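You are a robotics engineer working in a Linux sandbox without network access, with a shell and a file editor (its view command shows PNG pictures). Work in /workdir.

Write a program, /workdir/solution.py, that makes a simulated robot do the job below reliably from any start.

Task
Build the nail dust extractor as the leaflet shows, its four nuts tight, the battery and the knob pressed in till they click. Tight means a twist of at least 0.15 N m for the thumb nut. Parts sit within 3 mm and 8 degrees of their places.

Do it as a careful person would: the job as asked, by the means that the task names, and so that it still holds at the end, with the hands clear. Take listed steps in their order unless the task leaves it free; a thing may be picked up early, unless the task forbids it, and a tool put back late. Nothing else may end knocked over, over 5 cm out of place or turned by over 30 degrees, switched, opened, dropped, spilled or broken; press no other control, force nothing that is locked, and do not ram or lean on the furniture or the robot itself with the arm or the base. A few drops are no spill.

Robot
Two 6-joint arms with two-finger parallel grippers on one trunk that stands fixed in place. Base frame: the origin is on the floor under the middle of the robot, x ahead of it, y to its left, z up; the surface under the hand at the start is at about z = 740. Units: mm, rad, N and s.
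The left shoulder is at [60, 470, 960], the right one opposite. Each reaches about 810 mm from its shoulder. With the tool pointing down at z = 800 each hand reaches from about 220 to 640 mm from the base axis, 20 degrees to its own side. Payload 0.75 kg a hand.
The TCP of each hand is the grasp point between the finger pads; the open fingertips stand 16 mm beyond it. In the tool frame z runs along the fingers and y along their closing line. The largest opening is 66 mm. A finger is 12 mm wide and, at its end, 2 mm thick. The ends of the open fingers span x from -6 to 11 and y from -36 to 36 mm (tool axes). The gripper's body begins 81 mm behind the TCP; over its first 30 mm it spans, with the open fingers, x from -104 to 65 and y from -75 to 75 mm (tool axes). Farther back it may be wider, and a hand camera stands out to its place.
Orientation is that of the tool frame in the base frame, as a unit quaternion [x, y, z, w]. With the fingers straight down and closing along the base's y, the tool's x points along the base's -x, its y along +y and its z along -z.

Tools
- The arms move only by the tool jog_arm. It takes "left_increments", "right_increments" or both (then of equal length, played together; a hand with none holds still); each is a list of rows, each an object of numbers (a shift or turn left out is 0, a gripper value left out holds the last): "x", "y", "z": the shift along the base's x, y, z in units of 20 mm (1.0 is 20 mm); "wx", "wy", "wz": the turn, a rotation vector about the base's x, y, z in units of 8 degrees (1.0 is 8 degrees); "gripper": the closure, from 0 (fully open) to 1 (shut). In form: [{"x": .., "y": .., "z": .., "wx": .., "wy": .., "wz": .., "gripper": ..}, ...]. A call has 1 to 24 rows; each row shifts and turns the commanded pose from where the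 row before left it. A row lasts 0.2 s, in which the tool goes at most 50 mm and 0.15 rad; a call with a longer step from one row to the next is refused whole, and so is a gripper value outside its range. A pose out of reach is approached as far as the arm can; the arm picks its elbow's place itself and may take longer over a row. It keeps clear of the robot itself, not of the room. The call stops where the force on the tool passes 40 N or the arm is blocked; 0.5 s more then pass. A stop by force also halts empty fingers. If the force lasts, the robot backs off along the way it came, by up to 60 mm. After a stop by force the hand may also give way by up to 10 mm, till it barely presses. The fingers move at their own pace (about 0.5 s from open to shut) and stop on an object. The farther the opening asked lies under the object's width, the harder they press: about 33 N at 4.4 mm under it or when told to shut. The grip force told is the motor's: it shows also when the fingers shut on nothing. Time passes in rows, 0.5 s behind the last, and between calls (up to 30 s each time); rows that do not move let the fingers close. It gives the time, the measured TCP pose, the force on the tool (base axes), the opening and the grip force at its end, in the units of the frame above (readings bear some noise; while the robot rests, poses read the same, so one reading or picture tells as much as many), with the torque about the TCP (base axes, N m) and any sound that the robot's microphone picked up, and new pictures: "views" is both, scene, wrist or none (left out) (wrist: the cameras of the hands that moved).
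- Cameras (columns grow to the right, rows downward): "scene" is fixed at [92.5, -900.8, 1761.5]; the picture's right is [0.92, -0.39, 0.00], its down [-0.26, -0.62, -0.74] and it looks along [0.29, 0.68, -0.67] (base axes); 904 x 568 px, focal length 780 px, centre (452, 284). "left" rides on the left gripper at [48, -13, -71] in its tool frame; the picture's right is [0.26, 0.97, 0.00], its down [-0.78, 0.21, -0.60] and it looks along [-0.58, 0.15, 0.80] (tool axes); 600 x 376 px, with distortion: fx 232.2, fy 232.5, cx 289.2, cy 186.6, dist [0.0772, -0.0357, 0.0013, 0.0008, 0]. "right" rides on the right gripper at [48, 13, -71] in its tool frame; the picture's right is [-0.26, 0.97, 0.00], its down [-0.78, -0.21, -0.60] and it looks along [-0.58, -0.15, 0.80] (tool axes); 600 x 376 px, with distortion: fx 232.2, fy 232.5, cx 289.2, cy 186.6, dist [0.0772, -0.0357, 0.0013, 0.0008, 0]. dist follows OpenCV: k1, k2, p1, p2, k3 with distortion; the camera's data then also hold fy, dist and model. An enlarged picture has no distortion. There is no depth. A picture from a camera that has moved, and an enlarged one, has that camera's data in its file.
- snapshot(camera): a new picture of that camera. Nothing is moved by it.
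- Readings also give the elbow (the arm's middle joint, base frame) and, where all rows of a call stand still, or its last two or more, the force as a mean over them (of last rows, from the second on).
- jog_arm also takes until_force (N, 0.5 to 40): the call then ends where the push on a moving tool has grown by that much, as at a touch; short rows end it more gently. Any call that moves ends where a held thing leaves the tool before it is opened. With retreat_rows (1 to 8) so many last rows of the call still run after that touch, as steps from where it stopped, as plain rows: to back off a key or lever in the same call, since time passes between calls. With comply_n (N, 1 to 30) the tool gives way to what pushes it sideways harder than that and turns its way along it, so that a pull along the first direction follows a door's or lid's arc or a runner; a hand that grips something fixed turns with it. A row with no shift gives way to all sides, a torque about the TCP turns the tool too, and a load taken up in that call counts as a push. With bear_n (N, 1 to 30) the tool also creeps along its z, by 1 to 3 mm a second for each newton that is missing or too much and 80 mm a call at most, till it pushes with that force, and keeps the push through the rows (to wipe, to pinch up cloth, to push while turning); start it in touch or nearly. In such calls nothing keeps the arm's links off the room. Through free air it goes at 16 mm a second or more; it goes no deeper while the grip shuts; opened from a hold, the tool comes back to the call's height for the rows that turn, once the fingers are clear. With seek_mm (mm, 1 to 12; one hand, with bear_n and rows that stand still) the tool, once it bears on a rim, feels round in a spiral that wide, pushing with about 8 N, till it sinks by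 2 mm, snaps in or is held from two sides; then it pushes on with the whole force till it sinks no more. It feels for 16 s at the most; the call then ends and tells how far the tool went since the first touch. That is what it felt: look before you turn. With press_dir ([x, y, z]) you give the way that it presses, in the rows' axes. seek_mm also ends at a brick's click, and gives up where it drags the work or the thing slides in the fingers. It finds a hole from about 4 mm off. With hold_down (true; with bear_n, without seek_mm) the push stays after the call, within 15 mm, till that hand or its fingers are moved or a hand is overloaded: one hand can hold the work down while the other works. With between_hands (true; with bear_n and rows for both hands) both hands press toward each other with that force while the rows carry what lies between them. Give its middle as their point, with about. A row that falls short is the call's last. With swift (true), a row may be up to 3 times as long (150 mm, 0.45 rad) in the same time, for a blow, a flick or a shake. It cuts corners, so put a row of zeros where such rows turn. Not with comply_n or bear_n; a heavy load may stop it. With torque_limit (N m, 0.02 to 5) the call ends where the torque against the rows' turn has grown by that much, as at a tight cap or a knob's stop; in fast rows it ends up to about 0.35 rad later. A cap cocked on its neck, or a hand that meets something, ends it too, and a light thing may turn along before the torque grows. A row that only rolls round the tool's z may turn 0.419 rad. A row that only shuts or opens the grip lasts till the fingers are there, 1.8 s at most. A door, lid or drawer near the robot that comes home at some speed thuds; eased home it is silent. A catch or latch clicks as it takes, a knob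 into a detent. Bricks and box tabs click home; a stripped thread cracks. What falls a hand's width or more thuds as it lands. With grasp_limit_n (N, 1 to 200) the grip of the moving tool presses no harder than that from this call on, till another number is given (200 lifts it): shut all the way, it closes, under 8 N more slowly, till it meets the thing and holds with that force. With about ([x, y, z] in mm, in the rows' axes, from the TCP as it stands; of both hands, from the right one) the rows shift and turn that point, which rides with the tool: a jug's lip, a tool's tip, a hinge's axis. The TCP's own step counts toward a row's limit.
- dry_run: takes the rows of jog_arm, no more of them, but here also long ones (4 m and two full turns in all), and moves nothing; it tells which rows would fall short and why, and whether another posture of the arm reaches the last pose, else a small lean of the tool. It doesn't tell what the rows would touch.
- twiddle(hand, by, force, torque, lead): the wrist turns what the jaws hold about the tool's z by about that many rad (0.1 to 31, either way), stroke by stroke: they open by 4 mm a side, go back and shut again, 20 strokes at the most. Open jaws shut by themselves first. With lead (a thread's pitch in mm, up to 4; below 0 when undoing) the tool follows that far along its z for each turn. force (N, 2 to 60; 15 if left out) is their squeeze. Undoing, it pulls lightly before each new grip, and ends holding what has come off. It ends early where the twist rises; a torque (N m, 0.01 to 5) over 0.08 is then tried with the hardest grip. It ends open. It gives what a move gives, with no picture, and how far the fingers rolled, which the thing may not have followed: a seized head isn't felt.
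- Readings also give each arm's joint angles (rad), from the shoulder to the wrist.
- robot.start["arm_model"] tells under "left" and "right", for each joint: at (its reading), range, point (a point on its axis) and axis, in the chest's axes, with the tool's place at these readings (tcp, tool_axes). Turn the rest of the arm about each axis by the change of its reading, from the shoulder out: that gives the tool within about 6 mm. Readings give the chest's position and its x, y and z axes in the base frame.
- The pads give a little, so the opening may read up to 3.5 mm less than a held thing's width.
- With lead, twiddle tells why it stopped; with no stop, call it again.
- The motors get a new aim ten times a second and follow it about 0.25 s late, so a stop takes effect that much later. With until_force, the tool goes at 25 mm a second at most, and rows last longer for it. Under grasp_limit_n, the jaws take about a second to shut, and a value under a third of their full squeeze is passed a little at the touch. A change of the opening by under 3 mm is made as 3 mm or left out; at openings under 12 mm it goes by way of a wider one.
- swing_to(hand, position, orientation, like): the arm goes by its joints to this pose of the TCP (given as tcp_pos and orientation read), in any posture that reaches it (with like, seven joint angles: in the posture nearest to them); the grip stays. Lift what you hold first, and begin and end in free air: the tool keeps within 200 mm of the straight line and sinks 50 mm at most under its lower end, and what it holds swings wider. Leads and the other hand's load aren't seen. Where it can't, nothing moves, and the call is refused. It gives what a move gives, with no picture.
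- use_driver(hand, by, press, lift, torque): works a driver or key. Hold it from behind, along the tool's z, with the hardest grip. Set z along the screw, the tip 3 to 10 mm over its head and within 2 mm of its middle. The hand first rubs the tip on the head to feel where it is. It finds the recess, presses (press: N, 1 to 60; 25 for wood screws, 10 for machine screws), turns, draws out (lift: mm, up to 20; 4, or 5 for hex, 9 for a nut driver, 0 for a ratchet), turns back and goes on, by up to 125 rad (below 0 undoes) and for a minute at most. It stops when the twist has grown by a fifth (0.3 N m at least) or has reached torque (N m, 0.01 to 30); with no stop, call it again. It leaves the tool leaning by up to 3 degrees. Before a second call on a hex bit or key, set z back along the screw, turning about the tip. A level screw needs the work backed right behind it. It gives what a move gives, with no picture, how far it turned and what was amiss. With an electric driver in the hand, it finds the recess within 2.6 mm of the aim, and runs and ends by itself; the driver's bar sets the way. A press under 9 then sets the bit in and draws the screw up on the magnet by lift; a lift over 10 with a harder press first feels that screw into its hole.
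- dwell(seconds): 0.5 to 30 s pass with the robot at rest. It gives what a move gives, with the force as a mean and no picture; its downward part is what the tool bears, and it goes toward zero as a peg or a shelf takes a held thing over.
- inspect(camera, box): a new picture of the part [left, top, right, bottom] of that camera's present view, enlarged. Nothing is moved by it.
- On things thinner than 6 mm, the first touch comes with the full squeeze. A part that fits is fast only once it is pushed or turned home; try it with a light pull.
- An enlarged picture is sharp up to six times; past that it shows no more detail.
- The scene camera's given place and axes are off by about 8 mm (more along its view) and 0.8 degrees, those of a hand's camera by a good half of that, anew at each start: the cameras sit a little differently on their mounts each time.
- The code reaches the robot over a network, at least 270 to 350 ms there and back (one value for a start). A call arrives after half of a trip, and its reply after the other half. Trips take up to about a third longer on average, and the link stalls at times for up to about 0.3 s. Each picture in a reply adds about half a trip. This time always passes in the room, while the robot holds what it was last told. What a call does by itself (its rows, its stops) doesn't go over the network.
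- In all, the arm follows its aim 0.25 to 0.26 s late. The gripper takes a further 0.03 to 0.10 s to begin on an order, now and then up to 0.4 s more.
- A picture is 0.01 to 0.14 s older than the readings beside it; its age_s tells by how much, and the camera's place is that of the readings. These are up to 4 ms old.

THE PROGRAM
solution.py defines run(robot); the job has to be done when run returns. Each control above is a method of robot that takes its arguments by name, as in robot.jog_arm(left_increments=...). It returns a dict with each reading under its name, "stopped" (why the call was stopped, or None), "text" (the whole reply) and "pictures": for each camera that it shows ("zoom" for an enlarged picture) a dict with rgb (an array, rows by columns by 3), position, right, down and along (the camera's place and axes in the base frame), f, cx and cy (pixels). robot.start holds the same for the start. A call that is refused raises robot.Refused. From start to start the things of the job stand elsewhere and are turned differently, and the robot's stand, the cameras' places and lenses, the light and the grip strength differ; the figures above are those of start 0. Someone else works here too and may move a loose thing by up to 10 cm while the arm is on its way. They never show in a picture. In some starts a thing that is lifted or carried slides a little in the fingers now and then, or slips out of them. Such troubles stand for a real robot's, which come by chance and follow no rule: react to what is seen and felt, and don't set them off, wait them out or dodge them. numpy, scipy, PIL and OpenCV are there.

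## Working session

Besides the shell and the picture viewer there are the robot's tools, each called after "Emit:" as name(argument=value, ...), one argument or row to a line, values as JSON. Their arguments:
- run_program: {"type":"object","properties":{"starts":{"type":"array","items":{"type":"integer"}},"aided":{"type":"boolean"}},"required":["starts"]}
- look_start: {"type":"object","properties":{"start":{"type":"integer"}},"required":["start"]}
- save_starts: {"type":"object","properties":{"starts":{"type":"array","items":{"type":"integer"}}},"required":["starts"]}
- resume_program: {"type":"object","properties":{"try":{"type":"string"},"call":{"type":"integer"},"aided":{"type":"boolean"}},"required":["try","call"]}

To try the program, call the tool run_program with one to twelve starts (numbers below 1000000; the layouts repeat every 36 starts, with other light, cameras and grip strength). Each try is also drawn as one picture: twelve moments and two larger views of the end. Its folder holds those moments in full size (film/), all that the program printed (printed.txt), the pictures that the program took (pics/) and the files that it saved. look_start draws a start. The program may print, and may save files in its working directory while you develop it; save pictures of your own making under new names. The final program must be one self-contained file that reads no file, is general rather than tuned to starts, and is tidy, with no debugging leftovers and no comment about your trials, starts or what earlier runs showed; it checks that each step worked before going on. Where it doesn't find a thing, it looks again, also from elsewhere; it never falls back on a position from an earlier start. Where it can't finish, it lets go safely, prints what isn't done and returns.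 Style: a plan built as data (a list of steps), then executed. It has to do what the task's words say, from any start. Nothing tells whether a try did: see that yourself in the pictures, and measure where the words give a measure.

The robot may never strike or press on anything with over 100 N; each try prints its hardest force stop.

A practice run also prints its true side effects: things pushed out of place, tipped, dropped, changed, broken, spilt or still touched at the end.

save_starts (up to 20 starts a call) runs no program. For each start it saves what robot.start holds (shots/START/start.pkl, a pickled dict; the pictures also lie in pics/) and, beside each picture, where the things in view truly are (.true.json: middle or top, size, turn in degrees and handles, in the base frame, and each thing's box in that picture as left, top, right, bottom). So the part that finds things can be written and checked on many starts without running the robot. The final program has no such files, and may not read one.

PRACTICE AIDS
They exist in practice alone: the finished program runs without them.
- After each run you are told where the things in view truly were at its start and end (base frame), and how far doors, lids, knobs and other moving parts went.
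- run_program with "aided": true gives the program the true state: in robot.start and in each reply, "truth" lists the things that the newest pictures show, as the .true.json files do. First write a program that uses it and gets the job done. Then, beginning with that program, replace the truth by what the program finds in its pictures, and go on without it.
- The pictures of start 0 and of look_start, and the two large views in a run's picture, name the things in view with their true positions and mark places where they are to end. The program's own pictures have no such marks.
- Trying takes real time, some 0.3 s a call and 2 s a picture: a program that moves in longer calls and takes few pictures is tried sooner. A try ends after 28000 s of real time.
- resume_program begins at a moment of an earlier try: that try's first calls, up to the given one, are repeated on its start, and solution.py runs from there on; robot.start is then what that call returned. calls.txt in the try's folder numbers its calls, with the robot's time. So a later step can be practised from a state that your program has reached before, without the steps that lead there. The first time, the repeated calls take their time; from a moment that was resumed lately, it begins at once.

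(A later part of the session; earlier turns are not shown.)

```bash
cd /workdir && cat src/c_vision.py src/d_parts.py
```

```text
# ---------------------------------------------------------------- pictures

LIGHT = np.array([1, 1, 1]) / 3
BLUE, TEAL, GREEN = np.array([-0.7, 0, 0.7]), np.array([-0.9, 0.45, 0.45]), np.array([-0.5, 1, -0.5])
RED, YELLOW = np.array([1.6, -0.8, -0.8]), np.array([2.0, 2.0, -4.0])


def camera_pose(picture):
    axes = np.column_stack([picture["right"], picture["down"], picture["along"]])
    return pose(picture["position"], Rotation.from_matrix(axes).as_matrix())


class View:
    """A picture with the place that it was taken from, and the solids that stand in its way."""

    def __init__(self, picture, place):
        self.rgb, self.pose = picture["rgb"], place
        self.height, self.width = self.rgb.shape[:2]
        self.focal = np.array([picture["f"], picture.get("fy", picture["f"])])
        self.centre = np.array([picture["cx"], picture["cy"]]) - 0.5
        self.lens = np.array(picture["dist"], float) if "dist" in picture else None
        self.tone = np.log(self.rgb.astype(np.float32) + 12)
        self.tool, self.angles, self.covers, self.tinted = None, None, [], True

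    @property
    def eye(self):
        return self.pose[:3, 3]

    def depth(self, points):
        return (points - self.eye) @ self.pose[:3, 2]

    def project(self, points):
        local = (points - self.eye) @ self.pose[:3, :3]
        ray = local[..., :2] / np.maximum(local[..., 2:], 1)
        if self.lens is not None:
            k1, k2, p1, p2 = self.lens[:4]
            x, y = ray[..., 0], ray[..., 1]
            r = np.minimum(x * x + y * y, 2.2)
            gain = 1 + k1 * r + k2 * r * r
            ray = np.stack([x * gain + 2 * p1 * x * y + p2 * (r + 2 * x * x),
                            y * gain + p1 * (r + 2 * y * y) + 2 * p2 * x * y], -1)
        return ray * self.focal + self.centre

    def rays(self, pixels):
        ray = (np.reshape(pixels, (-1, 1, 2)) - self.centre) / self.focal
        if self.lens is not None:
            ray = cv2.undistortPoints(ray, np.eye(3), self.lens)
        return np.c_[ray.reshape(-1, 2), np.ones(len(ray))] @ self.pose[:3, :3].T

    def on_level(self, pixels, z):
        rays = self.rays(pixels)
        return self.eye + rays * ((z - self.eye[2]) / np.minimum(rays[:, 2:], -1e-3))

    def sample(self, image, pixels):
        pixels = pixels.astype(np.float32)
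        return cv2.remap(image, pixels[..., 0], pixels[..., 1], cv2.INTER_LINEAR, borderMode=cv2.BORDER_REPLICATE)

    def frames(self, pixels):
        x, y = pixels[..., 0], pixels[..., 1]
        return (x > 2) & (x < self.width - 3) & (y > 2) & (y < self.height - 3)

    def shows(self, points):
        """Which points lie in the picture with nothing in front of them."""
        shown = self.frames(self.project(points)) & (self.depth(points) > 20)
        for solid, place, grown in self.covers:
            back = inverse(place)
            shown &= ~solid.hides(carry(back, points), carry(back, self.eye), grown)
        return shown

    def behind(self, solids):
        """The same view, with these placed solids known to stand in its way."""
        view = copy.copy(self)
        view.covers = self.covers + [(solid, place, 1.0) for solid, place in solids]
        return view

    def table_mask(self):
        """Which pixels show the table, or what stands on it."""
        pixels = np.stack(np.meshgrid(np.arange(3, self.width, 4), np.arange(3, self.height, 4)), -1)
        shown = self.shows(self.on_level(pixels, TABLE + 20)).reshape(pixels.shape[:2]).astype(np.uint8)
        return cv2.resize(shown, (self.width, self.height), interpolation=cv2.INTER_NEAREST)

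    def patches(self):
        """The colour's name, the middle pixel and the area (square mm) of each coloured patch."""
        tone, table = cv2.GaussianBlur(self.tone, (0, 0), 1.0), self.table_mask() > 0
        light, hues = tone.mean(-1), -np.diff(tone, axis=-1)
        bright = table & (light >= np.percentile(light[table], 60)) & (light < 5.55) & (np.abs(hues).max(-1) < 0.12)
        red, yellow = np.moveaxis(hues - (np.median(hues[bright], 0) if bright.any() else 0), -1, 0)
        dark = light < np.percentile(light[table], 80) - 0.95
        yellower = yellow - cv2.morphologyEx(yellow, cv2.MORPH_OPEN, np.ones((21, 21), np.uint8))
        masks = {"blue": (red < -0.2) & (yellow < -0.19), "teal": (red < -0.2) & (np.abs(yellow) < 0.15),
                 "copper": (red > 0.1) & (yellow > 0.025) & ~dark, "pink": (red > 0.18) & (yellow < 0.01) & ~dark,
                 "cream": (yellower > 0.042) & (yellow > 0.03) & (np.abs(red - 0.02) < 0.05) & ~dark,
                 "black": cv2.morphologyEx(np.uint8(dark), cv2.MORPH_OPEN, np.ones((11, 11), np.uint8)) > 0}
        for colour, mask in masks.items():
            _, _, sizes, middles = cv2.connectedComponentsWithStats(np.uint8(mask & table))
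            for count, middle in zip(sizes[1:, 4], middles[1:]):
                a, b, c = self.on_level(middle + np.array([[0, 0], [1, 0], [0, 1]]), TABLE + 12)
                yield colour, middle, count * np.linalg.norm(np.cross(b - a, c - a))

    def edge_maps(self, slack):
        """For each of eight directions, how strong an edge runs within slack pixels."""
        tone = cv2.GaussianBlur(self.tone, (0, 0), 0.9)
        dx, dy = cv2.Sobel(tone, cv2.CV_32F, 1, 0) / 4, cv2.Sobel(tone, cv2.CV_32F, 0, 1) / 4
        steps = np.array([contrast(dx * x + dy * y) for x, y, _ in compass(16)[:8].astype(np.float32)])
        steps *= steps > 0.9 * steps.max(0)
        disc = cv2.getStructuringElement(cv2.MORPH_ELLIPSE, (2 * slack + 1,) * 2)
        return np.array([cv2.GaussianBlur(cv2.dilate(s * s / (s * s + 0.005), disc), (0, 0), slack * 0.7) for s in steps])


def contrast(step):
    """Size of a step in log colour, with a change of hue counted more than one of brightness."""
    grey = step.mean(-1)
    return np.sqrt(grey ** 2 + 2 * ((step - grey[..., None]) ** 2).sum(-1))


def edge_rows(points, along, towards=(0, 0, 0), tint=(0, 0, 0)):
    """Edge points with their direction, one of their sides, and the tint that this side has more of (if known)."""
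    return np.hstack([np.broadcast_to(column, (len(points), 3)) for column in (points, along, towards, tint)])


class Shape:
    """The edges of a part in its own frame, and its solids."""

    def __init__(self, step=None, solids=()):
        self.step = step
        self.edges = self.near_edges = np.zeros((0, 12))
        self.solids, self.drums, self.blocks = list(solids), [], []

    def points_between(self, a, b):
        a, b = np.array(a, float), np.array(b, float)
        count = max(2, int(np.linalg.norm(b - a) / self.step))
        return a + (np.arange(count)[:, None] + 0.5) / count * (b - a), unit(b - a)

    def line(self, a, b, *side):
        self.edges = np.vstack([self.edges, edge_rows(*self.points_between(a, b), *side)])

    def rectangle(self, xs, ys, z, tint=(0, 0, 0), corner=0.0):
        """The inside has more of the tint."""
        for x, inwards in zip(xs, (1, -1)):
            self.line((x, ys[0] + corner, z), (x, ys[1] - corner, z), (inwards, 0, 0), tint)
        for y, inwards in zip(ys, (1, -1)):
            self.line((xs[0] + corner, y, z), (xs[1] - corner, y, z), (0, inwards, 0), tint)

    def rim(self, x, y, z, radius, tint):
        out = compass(max(12, int(2 * np.pi * radius / self.step)))
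        return edge_rows([x, y, z] + radius * out, np.cross(UP, out), -out, tint)

    def circle(self, x, y, z, radius, tint=(0, 0, 0)):
        self.edges = np.vstack([self.edges, self.rim(x, y, z, radius, tint)])

    def lips(self, *rectangle):
        """The inner edges of a rim, which are sharp only where one looks over the rim."""
        count = len(self.edges)
        self.rectangle(*rectangle)
        self.edges, self.near_edges = self.edges[:count], self.edges[count:]

    def drum(self, x, y, radius, heights, tint=None):
        """An upright cylinder; without a tint, only its flanks count as edges."""
        self.drums.append((x, y, radius, heights, tint))
        self.solids.append(Solid([[x, y, z] + radius * out for z in np.subtract(heights, (0, 0.5)) for out in compass(12)]))

    def block(self, half_x, half_y, heights, rounding, corner, tint, levels=(-1, 1)):
        """A box whose level edges and upright corners are rounded; levels tells if its foot and its top count."""
        half = np.array([half_x, half_y, (heights[1] - heights[0]) / 2])
        self.blocks.append((np.mean(heights) * UP, half, (rounding, rounding, corner), tint, levels))
        self.solids.append(box((-half_x, half_x), (-half_y, half_y), np.subtract(heights, (0, 0.5))))

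    def drum_outline(self, eye, x, y, radius, heights, tint):
        away = np.r_[eye[:2] - [x, y], 0]
        ratio = radius / (np.linalg.norm(away) + 1e-9)
        for side in (1, -1) if ratio < 0.7 else ():
            out = unit(away) * ratio + side * np.cross(UP, unit(away)) * np.sqrt(1 - ratio ** 2)
            ends = [[x, y, z] + radius * out for z in heights]
            yield edge_rows(*self.points_between(*ends), -out, (0, 0, 0) if tint is None else tint)
        for z, outwards in zip(heights, (-1, 1)) if tint is not None else ():
            rows = self.rim(x, y, z, radius, tint)
            flank_seen = ((eye - rows[:, :3]) * rows[:, 6:9]).sum(1) < 0
            yield rows[flank_seen != ((eye[2] - z) * outwards > 0)]

    def block_outline(self, eye, middle, half, roundings, tint, levels):
        for axis, others in enumerate(([1, 2], [0, 2], [0, 1])):
            along, rounding = np.eye(3)[axis], roundings[axis]
            length = half[axis] - roundings[2 if axis < 2 else 0]
            for signs in itertools.product((1, -1), levels if axis < 2 else (1, -1)):
                corner = np.zeros(3)
                corner[others] = (half[others] - rounding) * signs
                sight = (eye - middle - corner) * (1 - along)
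                out = unit(np.cross(along, sight))
                out = out * np.sign(out @ corner) + sight * rounding / (sight @ sight)
                if (out[others] * signs > 0).all():
                    ends = [middle + corner + rounding * out + end * length * along for end in (-1, 1)]
                    yield edge_rows(*self.points_between(*ends), -out, tint)

    def visible(self, eye):
        """The edge rows that can be seen from the eye."""
        near = self.near_edges[((eye - self.near_edges[:, :3]) * self.near_edges[:, 6:9]).sum(1) < 0.05 * eye[2]]
        edges = np.vstack([self.edges, near, *(rows for drum in self.drums for rows in self.drum_outline(eye, *drum))])
        for solid in self.solids:
            edges = edges[~solid.hides(edges[:, :3], eye, -0.3)]
        return np.vstack([edges, *(rows for block in self.blocks for rows in self.block_outline(eye, *block))])


def edge_pixels(view, shape, place):
    """Points, pixels, normals and tint steps of a shape's edges that the view shows."""
    edges = shape.visible(carry(inverse(place), view.eye))
    edges = edges[view.shows(carry(place, edges[:, :3]))]
    points = carry(place, edges[:, :3])
    pixels = view.project(points)
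    along = view.project(points + 0.3 * edges[:, 3:6] @ place[:3, :3].T) - pixels
    normals = along[:, ::-1] * [-1, 1] / (np.linalg.norm(along, axis=1)[:, None] + 1e-9)
    towards = view.project(points + 0.3 * edges[:, 6:9] @ place[:3, :3].T) - pixels
    return points, pixels, normals, edges[:, 9:] * np.sign((towards * normals).sum(1))[:, None]


def edge_candidates(view, pixels, normals, tints, reach, stride):
    """Offsets and weights of the picture's edges along each normal."""
    offsets = np.arange(-reach - 2, reach + 3) * stride
    across = pixels[:, None] + normals[:, None] * offsets[None, :, None]
    along = (normals[:, ::-1] * [1, -1])[:, None]
    profile = sum(view.sample(view.tone, across + k * along) for k in (-3, -1.5, 0, 1.5, 3)) / 5
    step = profile[:, 2:] - profile[:, :-2]
    size = np.where(tints.any(1)[:, None] & view.tinted, (step * tints[:, None]).sum(2), contrast(step))
    before, here, after = size[:, :-2], size[:, 1:-1], size[:, 2:]
    peak = (here > before) & (here >= after) & (here > 0) & view.frames(across[:, 2:-2])
    fraction = 0.5 * (before - after) / np.minimum(before - 2 * here + after, -1e-9)
    return offsets[2:-2] + peak * fraction * stride, peak * (here ** 2 / (here ** 2 + 0.06 ** 2)) ** 1.5


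class Fit:
    """A shape's pose as its edges in some views tell it, given a guess and that guess's covariance."""
    WIDE, NEAR, FINE = (9, 7, 5, 3.5, 2.5, 1.7, 1.2, 1), (4, 3, 2, 1.4, 1), (2, 1.4, 1)

    def __init__(self, views, shape, guess, covariance, blurs=NEAR, start=None, stride=1.0):
        self.pose = guess if start is None else start
        pivot = guess[:3, 3]
        self.support, self.count, self.information = 0.0, 0, np.zeros((6, 6))
        prior = np.linalg.inv(covariance)
        for blur in np.multiply(blurs, stride):
            slopes, offsets, weights = [], [], []
            for view in views:
                points, pixels, normals, tints = edge_pixels(view, shape, self.pose)
                if len(points):
                    push = np.stack([((view.project(points + 0.05 * axis) - pixels) * normals).sum(1) / 0.05
                                     for axis in np.eye(3)], 1)
                    slopes.append(np.c_[push, np.cross(points - pivot, push)])
                    found = edge_candidates(view, pixels, normals, tints, int(2.5 * blur / stride) + 2, stride)
                    offsets.append(found[0])
                    weights.append(found[1])
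            if not slopes:
                self.support, self.count = 0.0, 0
                break
            slopes, offsets, weights = np.vstack(slopes), np.vstack(offsets), np.vstack(weights)
            so_far, twist = twist_between(guess, self.pose, pivot), np.zeros(6)
            for _ in range(4):
                likely = weights * np.exp(-0.5 * ((offsets - (slopes @ twist)[:, None]) / blur) ** 2)
                total = likely.sum(1)
                trust = 0.3 * total / (total + 0.15) / blur ** 2
                aim = (likely * offsets).sum(1) / (total + 1e-9)
                self.information = slopes.T @ (slopes * trust[:, None])
                twist = np.linalg.solve(self.information + prior, slopes.T @ (trust * aim) - prior @ so_far)
            self.pose = nudged(self.pose, twist, pivot)
            self.support, self.count = likely.max(1).sum(), len(likely)

    @property
    def quality(self):
        return self.support / (self.count + 5)


def search(views, shape, places, yaws, keep=5, slack=2, stance=np.eye(4)):
    """The poses among these places and yaws at which the shape's edges best meet the pictures' edges, with scores."""
    scores, counts = np.zeros((2, len(yaws), len(places)))
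    middle = places.mean(0)
    for view in views:
        maps, mask = view.edge_maps(slack), view.table_mask()
        for i, yaw in enumerate(yaws):
            turned = flat((0, 0, 0), yaw) @ stance
            edges = shape.visible(carry(inverse(turned), view.eye - middle))
            edges = edges[::len(edges) // 120 + 1]
            points = places[:, None] + carry(turned, edges[:, :3])
            pixels = view.project(points)
            along = view.project(points + edges[:, 3:6] @ turned[:3, :3].T) - pixels
            bins = np.rint(np.arctan2(along[..., 0], -along[..., 1]) * 8 / np.pi).astype(int) % 8
            framed = view.frames(pixels)
            x, y = (np.rint(pixels) * framed[..., None]).astype(int).transpose(2, 0, 1)
            shown = framed * mask[y, x]
            scores[i] += (maps[bins, y, x] * shown).mean(1)
            counts[i] += shown.mean(1)
    scores /= counts + 0.3
    best = []
    for _ in range(keep):
        i, j = np.unravel_index(scores.argmax(), scores.shape)
        best.append((scores[i, j], flat(places[j], yaws[i]) @ stance))
        near = np.linalg.norm(places - places[j], axis=1) < 3 * shape.step
        scores[np.ix_(np.abs(wrapped(yaws - yaws[i])) < 0.2, near)] = -1
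    return best


# ---------------------------------------------------------------- the parts (mm); each stands on its origin

WALL_TOP, FLOOR, DECK, POST_TOP = 77.7, 8.5, 46.1, 88.5
HOUSING_MIDDLE = np.array([25.0, -26.0, 0.0])
POSTS = [(52.5, 52.5), (52.5, -52.5), (-52.5, 52.5), (-52.5, -52.5)]


def housing_shape():
    """The origin is under the middle of the posts; x points to the back, y to the left."""
    s = Shape(4)
    s.rectangle((-81.9, 132.1), (-81.9, 81.9), WALL_TOP)
    s.rectangle((-78.2, 78.2), (-78.2, 78.2), WALL_TOP, -LIGHT)
    s.rectangle((-78.2, 78.2), (-78.2, 78.2), FLOOR)
    s.rectangle((-81.9, 132.1), (-134.1, -81.9), DECK)
    s.rectangle((25.1, 93.8), (-125.2, -90.6), DECK, -LIGHT)
    s.rectangle((25.1, 93.8), (-125.2, -90.6), DECK - 24.4)
    s.line((-81.9, -134.1, 6), (132.1, -134.1, 6))
    s.line((-81.9, -134.1, 6), (-81.9, -81.9, 6))
    for y, top in ((-134.1, DECK), (-81.9, DECK), (81.9, WALL_TOP)):
        s.line((-81.9, y, 6), (-81.9, y, top))
    s.solids = [box(xs, ys, (0, top)) for xs, ys, top in (
        ((-82, -78), (-82, 82), WALL_TOP), ((78, 132), (-82, 82), WALL_TOP), ((-82, 132), (78, 82), WALL_TOP),
        ((-82, 132), (-82, -78), WALL_TOP), ((-82, 25), (-134, -80), DECK), ((94, 132), (-134, -80), DECK),
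        ((-82, 132), (-134, -125.2), DECK), ((-82, 132), (-90.6, -80), DECK), ((-80, 80), (-80, 80), FLOOR))]
    for x, y in POSTS:
        s.drum(x, y, 2.35, (FLOOR + 3, POST_TOP - 2))
    for y in (50, -50):
        s.drum(105, y, 3.8, (WALL_TOP + 1, 86))
    s.drum(-42, -108, 2.85, (DECK + 1, 54))
    return s


def mat_shape(half_x, pins, rails):
    s = Shape(6)
    s.rectangle((-half_x, half_x), (-145, 145), 8, -LIGHT, 10)
    s.solids = [box((-half_x - 1, half_x + 1), (-146, 146), (0, 6))]
    s.solids += [box((x - 2.5, x + 2.5), (y - 2.5, y + 2.5), (6, 12)) for x, y in pins]
    s.solids += [box((-20, 130), (y - 4.5, y + 4.5), (6, 15.5)) for y in rails]
    return s


def wedge(front, back, half_width):
    """The room that the leaflet takes, which leans back along x."""
    profile = (front, 0), (front + 148.5, 264), (back - 40, 264), (back, 0)
    return Solid([(x, y, z) for x, z in profile for y in (-half_width, half_width)])


def leaflet_shape():
    s, up = Shape(8, [wedge(0, 190, 211)]), np.array([0.49, 0, 0.87])
    for height in (0, 8, 96, 184, 272, 303):
        s.line(height * up + [0, -210, 0], height * up + [0, 210, 0])
    for y in (-210, -101.5, 0, 101.5, 210):
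        s.line((0, y, 0), (303 if abs(y) > 200 else 272) * up + [0, y, 0])
    return s


def ring_shape(radius, tint):
    s = Shape(0.8)
    s.drum(0, 0, radius, (0.35, 9.45), tint)
    s.circle(0, 0, 9.2, 2.82, -LIGHT)
    return s


def nut_shape():
    s = Shape(1.2)
    s.drum(0, 0, 11.0, (4.2, 13.5), RED)
    s.circle(0, 0, 14, 3.5, -LIGHT)
    s.circle(0, 0, 14, 10.6)
    s.circle(0, 0, 0, 3.3, -LIGHT)
    return s


def knob_shape():
    s = Shape(1.2)
    s.drum(0, 0, 10.97, (0, 14.6), RED)
    s.circle(0, 0, 16, 9.6)
    for radius in (3.25, 3.3, 3.35):  # the bore is what tells its underside, so it counts threefold
        s.circle(0, 0, 0, radius, -LIGHT)
    return s


def fan_shape():
    s = Shape(3)
    s.block(60, 60, (0, 25), 0.1, 6, -LIGHT)
    s.rectangle((-60, 60), (-60, 60), 25, corner=7)
    s.circle(0, 0, 25, 55.7)
    s.circle(0, 0, 25.6, 14.1, LIGHT)
    for x, y in POSTS:
        s.circle(x, y, 24.3, 2.8, -LIGHT)
    return s


def frame_shape():
    """Its bar and its pockets run along x."""
    s = Shape(3)
    for side in (1, -1):
        s.line((side * 60, -44, 11.5), (side * 60, 44, 11.5))
        s.line((-40, side * 8.55, 11.5), (40, side * 8.55, 11.5), (0, -side, 0), LIGHT)
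        s.line((-40, side * 45.4, 11.5), (40, side * 45.4, 11.5))
        for end in (1, -1):
            s.line((end * 41.5, side * 10, 11.5), (end * 41.5, side * 42, 11.5))
            s.line((end * 3, side * 12, 2), (end * 3, side * 40, 2), (-end, 0, 0), LIGHT)
            s.line((end * 36.1, side * 12, 2), (end * 36.1, side * 40, 2), (end, 0, 0), LIGHT)
        s.solids += [box((side * 41.5, side * 60), (-60, 60), (0, 11.4)), box((-42, 42), (side * 45, side * 47), (0, 11.4))]
    s.solids.append(box((-42, 42), (-8.5, 8.5), (0, 11.4)))
    for x, y in POSTS:
        s.drum(x, y, 6, (13, 22.6))
        s.circle(x, y, 23, 5.9, LIGHT)
        s.circle(x, y, 22.6, 2.8, -LIGHT)
    return s


def cassette_shape():
    s = Shape(2)
    s.block(40.65, 17.7, (0, 20), 0.5, 1.5, TEAL)
    s.lips((-39.2, 39.2), (-16.2, 16.2), 19.55, -TEAL, 2)
    return s


def grille_shape():
    """Its slots run along x."""
    s = Shape(3)
    s.rectangle((-77.2, 77.2), (-77.2, 77.2), 1.3, corner=6)
    for y in range(-40, 41, 10):
        for xs in ((11.5, 60.6), (-60.6, -11.5)):
            s.rectangle(xs, (y - 2.3, y + 2.3), 1.3, -LIGHT, 1.3)
    for x, y in POSTS:
        s.circle(x, y, 1.3, 2.5, -LIGHT)
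    s.drum(0, 0, 8, (1.5, 14.4), RED)
    s.solids.append(box((-77, 77), (-77, 77), (0, 1.3)))
    return s


def battery_shape():
    s = Shape(2)
    s.block(33.9, 16.8, (0, 42), 2.5, 2.5, -LIGHT)
    for x in (-7, 0, 7):
        s.rectangle((x - 2.5, x + 2.5), (-9.5, 9.5), 42, GREEN, 1)
    return s


def rest_shape():
    s = Shape(3)
    s.block(76.3, 23.2, (0, 12), 0.5, 8, RED, levels=(-1,))
    s.block(76.1, 23.1, (12, 30), 7.5, 7.5, RED, levels=(1,))
    for x in (50, -50):
        s.circle(x, 0, 0, 4.6, -LIGHT)
    return s


class Kind:
    """A sort of part.

    turns: in how many headings it fits (0: in any).
    hold: the width of what the fingers hold, and from which height to which they may hold it.
    squeeze: the force to hold it with. handle: it is held by something round.
    colour: the name of the colour that gives it away. topples: how many of its ways to lie are looked for.
    """

    def __init__(self, name, shape, size, turns, hold, squeeze, colour, handle=False, topples=0):
        self.name, self.shape, self.size, self.turns = name, shape, np.array(size, float), turns
        self.width, self.lowest, self.highest = hold
        self.squeeze, self.colour, self.handle = squeeze, colour, handle or not turns
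        self.middle = size[2] / 2 * UP
        self.radius = np.hypot(*size[:2]) / 2 if turns else size[0] / 2
        self.corners = np.vstack([solid.corners for solid in shape.solids])
        self.skin = Solid(self.corners).skin(max(6.0, self.radius / 5))
        falls = [(0, 0, 0), (0, np.pi / 2, 0), (0, np.pi, 0), (np.pi / 2, 0, 0)][:topples + 1]
        self.stances = [self.standing(spin(fall)) for fall in falls]
        self.leanings = [] if turns else [self.standing(spin([0, tilt, 0])) for tilt in (0.45, 0.95)]
        self.reversible = topples == 1

    def extent(self, direction):
        """Its size along a direction of its own frame."""
        if self.turns:
            return np.abs(direction) @ self.size
        return self.size[0] * np.hypot(*direction[:2]) + self.size[2] * abs(direction[2])

    def standing(self, turn):
        """Its pose when it lies turned so, with its middle over the origin."""
        return pose(self.extent(turn[2]) / 2 * UP - turn @ self.middle, turn)

    def alike(self, place):
        """The poses that look like this one."""
        count = self.turns or 24
        return [place @ flat((0, 0, 0), i * 2 * np.pi / count) for i in range(count)]


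DAMPER = Kind("damper", ring_shape(7.49, BLUE), (15, 15, 10), 0, (15, 2.7, 10), 14, "blue", topples=1)
SPACER = Kind("spacer", ring_shape(6.03, YELLOW), (12, 12, 10), 0, (12, 2.7, 10), 15, "cream", topples=1)
FAN = Kind("fan", fan_shape(), (120, 120, 25), 4, (40, 17, 25.6), 30, "black", handle=True)
FRAME = Kind("frame", frame_shape(), (120, 120, 23), 2, (17, 3.5, 11.5), 30, None)
CASSETTE = Kind("cassette", cassette_shape(), (81.3, 35.4, 20), 2, (35.4, 11.5, 20), 15, "teal", topples=3)
GRILLE = Kind("grille", grille_shape(), (154, 154, 15), 2, (16, 4, 15), 30, None, handle=True)
NUT = Kind("nut", nut_shape(), (22, 22, 14), 0, (22, 4.5, 14), 15, "copper", topples=2)
KNOB = Kind("knob", knob_shape(), (22, 22, 16), 0, (22, 5, 14.6), 20, "copper", topples=2)
BATTERY = Kind("battery", battery_shape(), (68, 34, 42), 2, (34, 33.5, 39.5), 30, "black", topples=3)
REST = Kind("wrist rest", rest_shape(), (152, 46, 30), 2, (46, 5, 24), 20, "pink", topples=3)
HOUSING = housing_shape()
KIT = {REST: 1, CASSETTE: 2, FAN: 1, BATTERY: 1, GRILLE: 1, FRAME: 1, NUT: 4, KNOB: 1, DAMPER: 4, SPACER: 4}
PATCH_AREAS = {"blue": (60, 500), "cream": (50, 350), "copper": (70, 1000), "teal": (300, 5000),
               "pink": (1500, 15000), "black": (1200, 25000)}

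ROBOT_DECK = Shape(solids=[box((-300, 188), (-700, 700), (0, 838))])

# What surrounds the housing, from its middle: a wall and a shelf, where the leaflet may be, and where to look for props.
WALLS = Shape(solids=[box((-400, 600), (600, 700), (0, 800)), box((100, 600), (-900, -615), (0, 800))])
LEAFLET_ZONE = Shape(solids=[wedge(155, 480, 300)])
PINS = list(itertools.product((-66, -112), (-105.6, -35.2, 35.2, 105.6)))
PROPS = {"left mat": (mat_shape(135.5, PINS, ()), (-15, 300, 0), (72, 42)),
         "right mat": (mat_shape(143, (), (21.5, 96.5)), (-5, -295, 0), (72, 42)),
         "leaflet": (leaflet_shape(), (225, 0, 0), (60, 90))}
MATS = ["left mat", "right mat"]


class Thing:
    """A part that has been found."""

    def __init__(self, kind, place):
        self.kind, self.pose = kind, place
        self.seated, self.fast, self.turned = False, False, 0.0

    @property
    def middle(self):
        return carry(self.pose, self.kind.middle)
```

```bash
cd /workdir && cat src/e_calibration.py src/f_bench.py src/g_survey.py
```

```text
# ---------------------------------------------------------------- calibration

class Calibration:
    """Finds each arm's joint offsets and camera mount from its views of things that lie flat and still."""
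    ARM_DOUBT = np.r_[0.03, 0.03, 0.04, 0.06, 0.04, 0.05, [4.0] * 3, [0.005] * 3]

    def __init__(self, arms):
        self.arms = arms
        self.state = np.zeros(24)
        self.prior = self.state.copy()
        self.doubt = np.tile(self.ARM_DOUBT, 2)
        self.covariance = np.diag(self.doubt ** 2)
        self.marks, self.sightings = {}, []

    def add_mark(self, name, place):
        self.marks[name] = len(self.state)
        values = np.r_[place[:3, 3], yaw_of(place)]
        self.state, self.prior = np.r_[self.state, values], np.r_[self.prior, values]
        self.doubt = np.r_[self.doubt, 40, 40, 1.0, 0.2]
        self.solve(0)

    def mark(self, name, state=None):
        values = (self.state if state is None else state)[self.marks[name]:]
        return flat(values[:3], values[3])

    def seen_from(self, state, arm, angles, name):
        """The pose of a mark in the camera's frame."""
        values = state[12 * self.arms.index(arm):]
        camera = arm.chain.forward(angles + values[:6]) @ arm.nominal_mount @ pose(values[6:9], spin(values[9:12]))
        return inverse(camera) @ self.mark(name, state)

    def miss(self, arm, angles, name, camera, place):
        """How far the model puts a mark from this place, and how that changes with the model."""
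        def error(state):
            return twist_between(place, camera @ self.seen_from(state, arm, angles, name), place[:3, 3])
        now, slopes = error(self.state), np.zeros((6, len(self.state)))
        first = 12 * self.arms.index(arm)
        for i in [*range(first, first + 12), *range(self.marks[name], self.marks[name] + 4)]:
            slopes[:, i] = (error(self.state + 1e-5 * np.eye(len(self.state))[i]) - now) / 1e-5
        return now, slopes

    def expect(self, arm, view, name):
        """Where the view should show a mark, with the covariance of that."""
        place = self.mark(name)
        slopes = self.miss(arm, view.angles, name, view.pose, place)[1]
        return place, slopes @ self.covariance @ slopes.T + moved_spread(spread(1, 0.25), place[:3, 3] - view.eye)

    def add(self, arm, view, name, fit):
        floor = moved_spread(spread(0.25, 0.06), fit.pose[:3, 3] - view.eye) + spread(0.15, 0.06)
        covariance = np.linalg.inv(fit.information + np.linalg.inv(spread(100, 30))) * 4 + floor
        self.sightings.append((arm, view.angles, name, view.pose, fit.pose, np.linalg.inv(covariance)))
        self.solve()

    def solve(self, rounds=3):
        self.misfits = []
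        for i in range(rounds + 1):
            matrix, vector = np.diag(self.doubt ** -2.0), (self.prior - self.state) / self.doubt ** 2
            self.misfits = []
            for *sighting, weight in self.sightings:
                error, slopes = self.miss(*sighting)
                self.misfits.append(error @ weight @ error)
                weight = weight / (1 + (i > 0) * self.misfits[-1] / 20)
                matrix, vector = matrix + slopes.T @ weight @ slopes, vector - slopes.T @ weight @ error
            self.covariance = np.linalg.inv(matrix)
            if rounds:
                self.state = self.state + self.covariance @ vector
        for arm, values in zip(self.arms, self.state[:24].reshape(2, 12)):
            arm.offsets, arm.mount = values[:6].copy(), pose(values[6:9], spin(values[9:]))


# ---------------------------------------------------------------- the bench

class Bench:
    """Knows where things are, and moves the hands between them."""

    def __init__(self, robot):
        self.arms = [Arm(robot, "left"), Arm(robot, "right")]
        self.calibration = Calibration(self.arms)
        self.props = {"robot": (ROBOT_DECK, pose())}
        self.middle, self.things, self.away = None, [], []
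        self.chance = np.random.default_rng(0)

    @property
    def housing(self):
        return self.props["housing"][1]

    def lay_out(self, housing):
        """The housing stands in the middle of the work space."""
        self.middle = np.r_[carry(housing, HOUSING_MIDDLE)[:2], TABLE]
        self.props.update(housing=(HOUSING, housing), walls=(WALLS, pose(self.middle)), leaflet=(LEAFLET_ZONE, pose(self.middle)))

    def move_housing(self, place):
        """Notes that the housing, with all that is fitted to it, now stands here."""
        place = flat([*place[:2, 3], self.housing[2, 3]], yaw_of(place))
        for thing in self.things:
            if thing.seated:
                thing.pose = place @ inverse(self.housing) @ thing.pose
        self.props["housing"] = HOUSING, place

    def loose(self, kind):
        return [thing for thing in self.things if thing.kind is kind and not thing.seated]

    def solids(self, but=()):
        """The placed solids of all but these things and props."""
        bodies = {**self.props, **{thing: (thing.kind.shape, thing.pose) for thing in self.things}}
        return [(solid, place) for body, (shape, place) in bodies.items() if body not in but for solid in shape.solids]

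    def room(self, points, but=(), enough=25.0, ground=TABLE):
        """How far each point is from the table and from all that stands on it, up to what is enough."""
        room = np.minimum(points[:, 2] - ground, enough)
        low, high = points.min(0) - enough, points.max(0) + enough
        for solid, place in self.solids(but):
            corners = carry(place, solid.corners)
            if (corners.min(0) < high).all() and (corners.max(0) > low).all():
                room = np.minimum(room, solid.distance(carry(inverse(place), points)))
        return room

    def support(self, spot, span):
        """The height at which a thing this wide lies with its middle over a spot."""
        for mat in set(MATS) & set(self.props):
            x, y, _ = carry(inverse(self.props[mat][1]), spot)
            if mat == "right mat" and span > 140 and -5 < x < 115 and abs(y - 59) < 22:
                return TABLE + 16
            if abs(x) < 120 and abs(y) < 130:
                return TABLE + 8
        return TABLE

    def landing(self, thing):
        """A spot a little over the foot of a part that has fallen straight down."""
        points = carry(thing.pose, thing.kind.skin)
        fall = next(fall for fall in itertools.count(0, 3) if self.room(points - fall * UP, [thing]).min() < 3)
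        return np.r_[thing.middle[:2], points[:, 2].min() - fall + 7]

    def in_sight(self, eye, points, but=()):
        shown = np.ones(len(points), bool)
        for solid, place in self.solids(but):
            back = inverse(place)
            shown &= ~solid.hides(carry(back, points), carry(back, eye), 0)
        return shown

    def detours(self, arm, goal):
        """Postures to pass on the way to a pose: none, then ever higher and nearer ones, then some to the side."""
        yield []
        for aside, (level, reach) in itertools.product((0, 60, -60, 130, -130), (
                (860, 590), (900, 590), (950, 590), (900, 480), (980, 450), (1000, 370))):
            yield [arm.posture(arm.lifted(shifted(tool, [0, aside, 0]), level, reach)) for tool in (arm.target, goal)]

    def way(self, arm, goal):
        """Postures that lead to a pose through free air, the lowest such way; None if there is none."""
        skin, but = arm.skin(), [arm.load]
        ends = np.array([self.room(carry(tool, skin), but).min() for tool in (arm.target, goal)])
        for margin, over in itertools.product((22, 10), self.detours(arm, goal)):
            corners = [arm.aim, *over, arm.posture(goal)]
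            if any(q is None for q in corners):
                continue
            postures = []
            for a, b in zip(corners, corners[1:]):
                steps = np.abs(b - a) / [0.06, 0.06, 0.11, 0.12, 0.12, 0.13] * (1.5 if arm.load else 1)
                shares = np.linspace(0, 1, int(np.ceil(steps.max() * 1.3)) + 1)[1:]
                postures += [a + (b - a) * (share - np.sin(2 * np.pi * share) / 15) for share in shares]
            tools = [arm.chain.forward(q + arm.offsets) for q in postures]
            gone = np.array([[np.linalg.norm(tool[:3, 3] - end[:3, 3]) for end in (arm.target, goal)] for tool in tools])
            if all(self.room(carry(tool, skin), but).min() > min(margin, (ends - 3 + far * 0.2).min()) for tool, far in zip(tools, gone)):
                return postures
        return None

    def travel(self, arm, goal):
        """Takes a hand to a pose, with the other one out of the way."""
        for other in self.arms:
            if other is not arm:
                self.park(other)
        if arm in self.away:
            self.away.remove(arm)
        self.go(arm, goal)

    def go(self, arm, goal):
        postures = self.way(arm, goal)
        if postures is None:
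            raise Trouble("there is no free way for the %s hand" % arm.side)
        arm.trim = np.zeros(6)
        arm.play(postures or [arm.aim])
        arm.adrift |= np.linalg.norm(arm.error[:3]) > 15
        if arm.adrift and arm.aim[2] > arm.EASY_ELBOW:
            arm.anchor()

    def park(self, arm):
        if arm not in self.away:
            self.go(arm, hand_pose(arm.chain.shoulder * [0, 0.9, 0] + [320, 0, 1020]))
            self.away.append(arm)

    def aimed(self, arm, target, distance, yaw, lean, roll=0.0, aside=0.0):
        """The tool pose that shows a target in the part of the picture that the fingers leave free, so far aside."""
        tool = hand_pose((0, 0, 0), heading(target - arm.chain.shoulder) + yaw, lean) @ pose(axes=spin([roll, 0, 0]))
        sight = unit([1.1 * np.tan(aside), -0.41 - 0.15 * abs(aside), 1])
        return shifted(tool, target - carry(tool @ arm.nominal_mount, distance * sight))

    def is_free(self, arm, tool):
        return self.room(carry(tool, arm.skin()), [arm.load]).min() > 22

    def vantage(self, target, distance, unlike=(), arms=None, but=()):
        """An arm and a pose for it that show the target well, from another side than these eyes."""
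        options = []
        for arm, yaw, lean, roll in itertools.product(arms or self.arms, np.arange(-3, 4) * 0.5, np.arange(-4, 6) * 0.15,
                                                      np.arange(-2, 3) * 0.3):
            tool = self.aimed(arm, target, distance, yaw, lean, roll, roll)
            q, eye = arm.easy_posture(tool), arm.camera(tool)[:3, 3]
            if q is not None:
                sight = unit(eye - target)
                apart = min([np.arccos(np.clip(sight @ unit(other - target), -1, 1)) for other in unlike], default=1)
                cost = (np.abs(q - arm.aim).max() + 1.5 * (arm in self.away) + 4 * abs(np.arccos(sight[2]) - 0.35)
                        + 15 * max(0, 0.55 - apart) + 3 * abs(roll))
                options.append((cost, arm, tool, eye))
        for _, arm, tool, eye in sorted(options, key=lambda option: option[0]):
            if (self.in_sight(eye, target + 8 * compass(4), [*MATS, *but]).all() and self.is_free(arm, tool)
                    and self.way(arm, tool) is not None):
                return arm, tool
        raise Trouble("no hand can look at %.0f, %.0f" % tuple(target[:2]))


# ---------------------------------------------------------------- finding the housing

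HOUSING_CORNERS = np.array([(x, y, 60) for x in (-82, 132) for y in (-134, 82)])


def merit(fit):
    return fit.quality * min(1, fit.count / 300)


def find_housing(bench):
    """Looks over the table till the housing shows, and makes it the mark for the calibration."""
    arm = bench.arms[0]
    for place, lean in (((350, 100, 1040), 0), ((370, 200, 1060), 0.2), ((330, 30, 1060), 0.25), ((300, 150, 1080), 0.1)):
        bench.travel(arm, hand_pose(place, 0, lean))
        view = arm.look()
        guesses = search([view], HOUSING, grid([470, 80, TABLE], 130, 200, 8), np.radians(np.arange(-180, 180, 5.0)), 8)
        fit = max((Fit([view], HOUSING, guess, moved_spread(spread(9, 4), guess[:3, 3] - view.eye)
                       + spread([10, 10, 1], [0.1, 0.1, 4])) for _, guess in guesses), key=merit)
        if merit(fit) > 0.48:
            bench.calibration.add_mark("housing", flat([*fit.pose[:2, 3], TABLE], yaw_of(fit.pose)))
            bench.calibration.add(arm, view, "housing", fit)
            bench.lay_out(bench.calibration.mark("housing"))
            return
    raise Trouble("the housing isn't to be seen")


def telling_poses(bench, arm, count):
    """Poses from which a view of the housing tells most about the arm."""
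    calibration, options = bench.calibration, []
    target = carry(bench.housing, (20, -30, 50))
    for _ in range(2500):
        distance, *angles = bench.chance.uniform([200, -2, -0.4, -0.5], [420, 2, 0.8, 0.5])
        tool = bench.aimed(arm, target, distance, *angles)
        q = arm.easy_posture(tool)
        if q is not None and abs(q[3]) < 1 and len(options) < 250 and bench.room(carry(tool, arm.skin()), enough=70).min() > 60:
            camera = arm.camera(tool)
            noise = moved_spread(spread(0.25, 0.06), target - camera[:3, 3]) + spread(distance ** 2 / 3e5, distance / 3000)
            options.append((tool, calibration.miss(arm, q, "housing", camera, bench.housing)[1], noise))
    doubt, chosen = calibration.covariance, []
    while options and len(chosen) < count:
        gains = [np.linalg.det(slopes @ doubt @ slopes.T + noise) / np.linalg.det(noise) for _, slopes, noise in options]
        tool, slopes, noise = options.pop(np.argmax(gains))
        doubt = doubt - doubt @ slopes.T @ np.linalg.solve(slopes @ doubt @ slopes.T + noise, slopes @ doubt)
        chosen.append(arm.posture(tool))
    return chosen


def sight_housing(bench, arm):
    """Adds the present view of the housing to the calibration, if it shows well."""
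    view = arm.look()
    guess, doubt = bench.calibration.expect(arm, view, "housing")
    twists = bench.chance.multivariate_normal(np.zeros(6), doubt, 25 if np.trace(doubt[:3, :3]) > 50 else 2)
    starts = [guess] + [nudged(guess, twist, guess[:3, 3]) for twist in twists]
    fit = max((Fit([view], HOUSING, guess, doubt, start=start) for start in starts), key=merit)
    fit = Fit([arm.zoom(carry(fit.pose, HOUSING_CORNERS), 12), view], HOUSING, guess, doubt * 25, Fit.FINE, fit.pose)
    if merit(fit) > 0.48:
        bench.calibration.add(arm, view, "housing", fit)
        bench.lay_out(bench.calibration.mark("housing"))


def calibrate(bench):
    def missing():
        return 10 - sum(sighting[0] is arm for sighting in bench.calibration.sightings)

    for arm in bench.arms:
        arm.anchor()
    if not bench.calibration.marks:
        find_housing(bench)
    for arm in bench.arms:
        for _ in range(3):
            postures = telling_poses(bench, arm, missing())
            while postures:
                q = postures.pop(np.argmin([np.abs(q - arm.aim).max() for q in postures]))
                goal = arm.chain.forward(q + arm.offsets)
                if bench.way(arm, goal) is not None:
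                    bench.travel(arm, goal)
                    sight_housing(bench, arm)
        if missing() > 3:
            raise Trouble("the %s arm can't be calibrated" % arm.side)
        arm.slack = 1.5


# ---------------------------------------------------------------- finding the parts

def work_space(bench, height):
    """Spots where parts may lie: just over the table, and over what stands on it up to this height."""
    spots = grid(bench.middle + [35, -20, 12], 280, 560, 20)
    for _ in range(10):
        spots[bench.room(spots, MATS, 6) < 5, 2] += 10
    return spots[spots[:, 2] < TABLE + height]


def shows_well(view, spots):
    """Which spots lie near, steeply below, and in the part of the picture that the fingers leave free."""
    sights = view.eye - spots
    return ((np.abs(view.project(spots) - [290, 56]) < [270, 46]).all(1) & (np.linalg.norm(sights, axis=1) < 430)
            & (np.linalg.norm(sights[:, :2], axis=1) < 0.9 * sights[:, 2]))


def sweep(bench, spots, strays):
    """Views that between them show these spots, but for so many stray ones."""
    lens = {arm: View(arm.lens, None) for arm in bench.arms}
    while len(spots) > strays:
        options = []
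        for _ in range(600):
            arm = bench.arms[bench.chance.integers(2)]
            target = spots[bench.chance.integers(len(spots))]
            tool = bench.aimed(arm, target, *bench.chance.uniform([260, -1.6, -0.5], [340, 1.6, 0.7]))
            q, view = arm.easy_posture(tool), lens[arm]
            if q is not None:
                view.pose = arm.camera(tool)
                shown = shows_well(view, spots)
                effort = 1.5 + np.abs(q - arm.aim).max() + 2 * (arm in bench.away)
                options.append((shown.sum() / effort, arm, tool, shown))
        for _, arm, tool, shown in sorted(options, key=lambda option: -option[0])[:60]:
            shown &= bench.in_sight(arm.camera(tool)[:3, 3], spots, MATS)
            if shown.any() and bench.is_free(arm, tool) and bench.way(arm, tool) is not None:
                break
        else:
            return
        bench.travel(arm, tool)
        spots = spots[~shown]
        yield arm.look()


def find_props(bench, views):
    """The mats and the leaflet, which the hands have to keep clear of."""
    for name, (shape, offset, reach) in PROPS.items():
        spot = bench.middle + offset
        near = [view.behind(bench.solids(but=["leaflet"])) for view in
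                sorted(views, key=lambda view: -view.shows(spot + shape.edges[:, :3]).sum())[:8]]
        guesses = search(near, shape, grid(spot, *reach, 6), np.radians(np.arange(-24, 25, 2.0)), 4, 3)
        fit = max((Fit(near, shape, guess, spread([6, 6, 1], [0.1, 0.1, 2]), Fit.WIDE) for _, guess in guesses),
                  key=lambda fit: fit.support)
        if fit.quality > 0.25:
            yield name, (shape, flat([*fit.pose[:2, 3], TABLE], yaw_of(fit.pose)))
```

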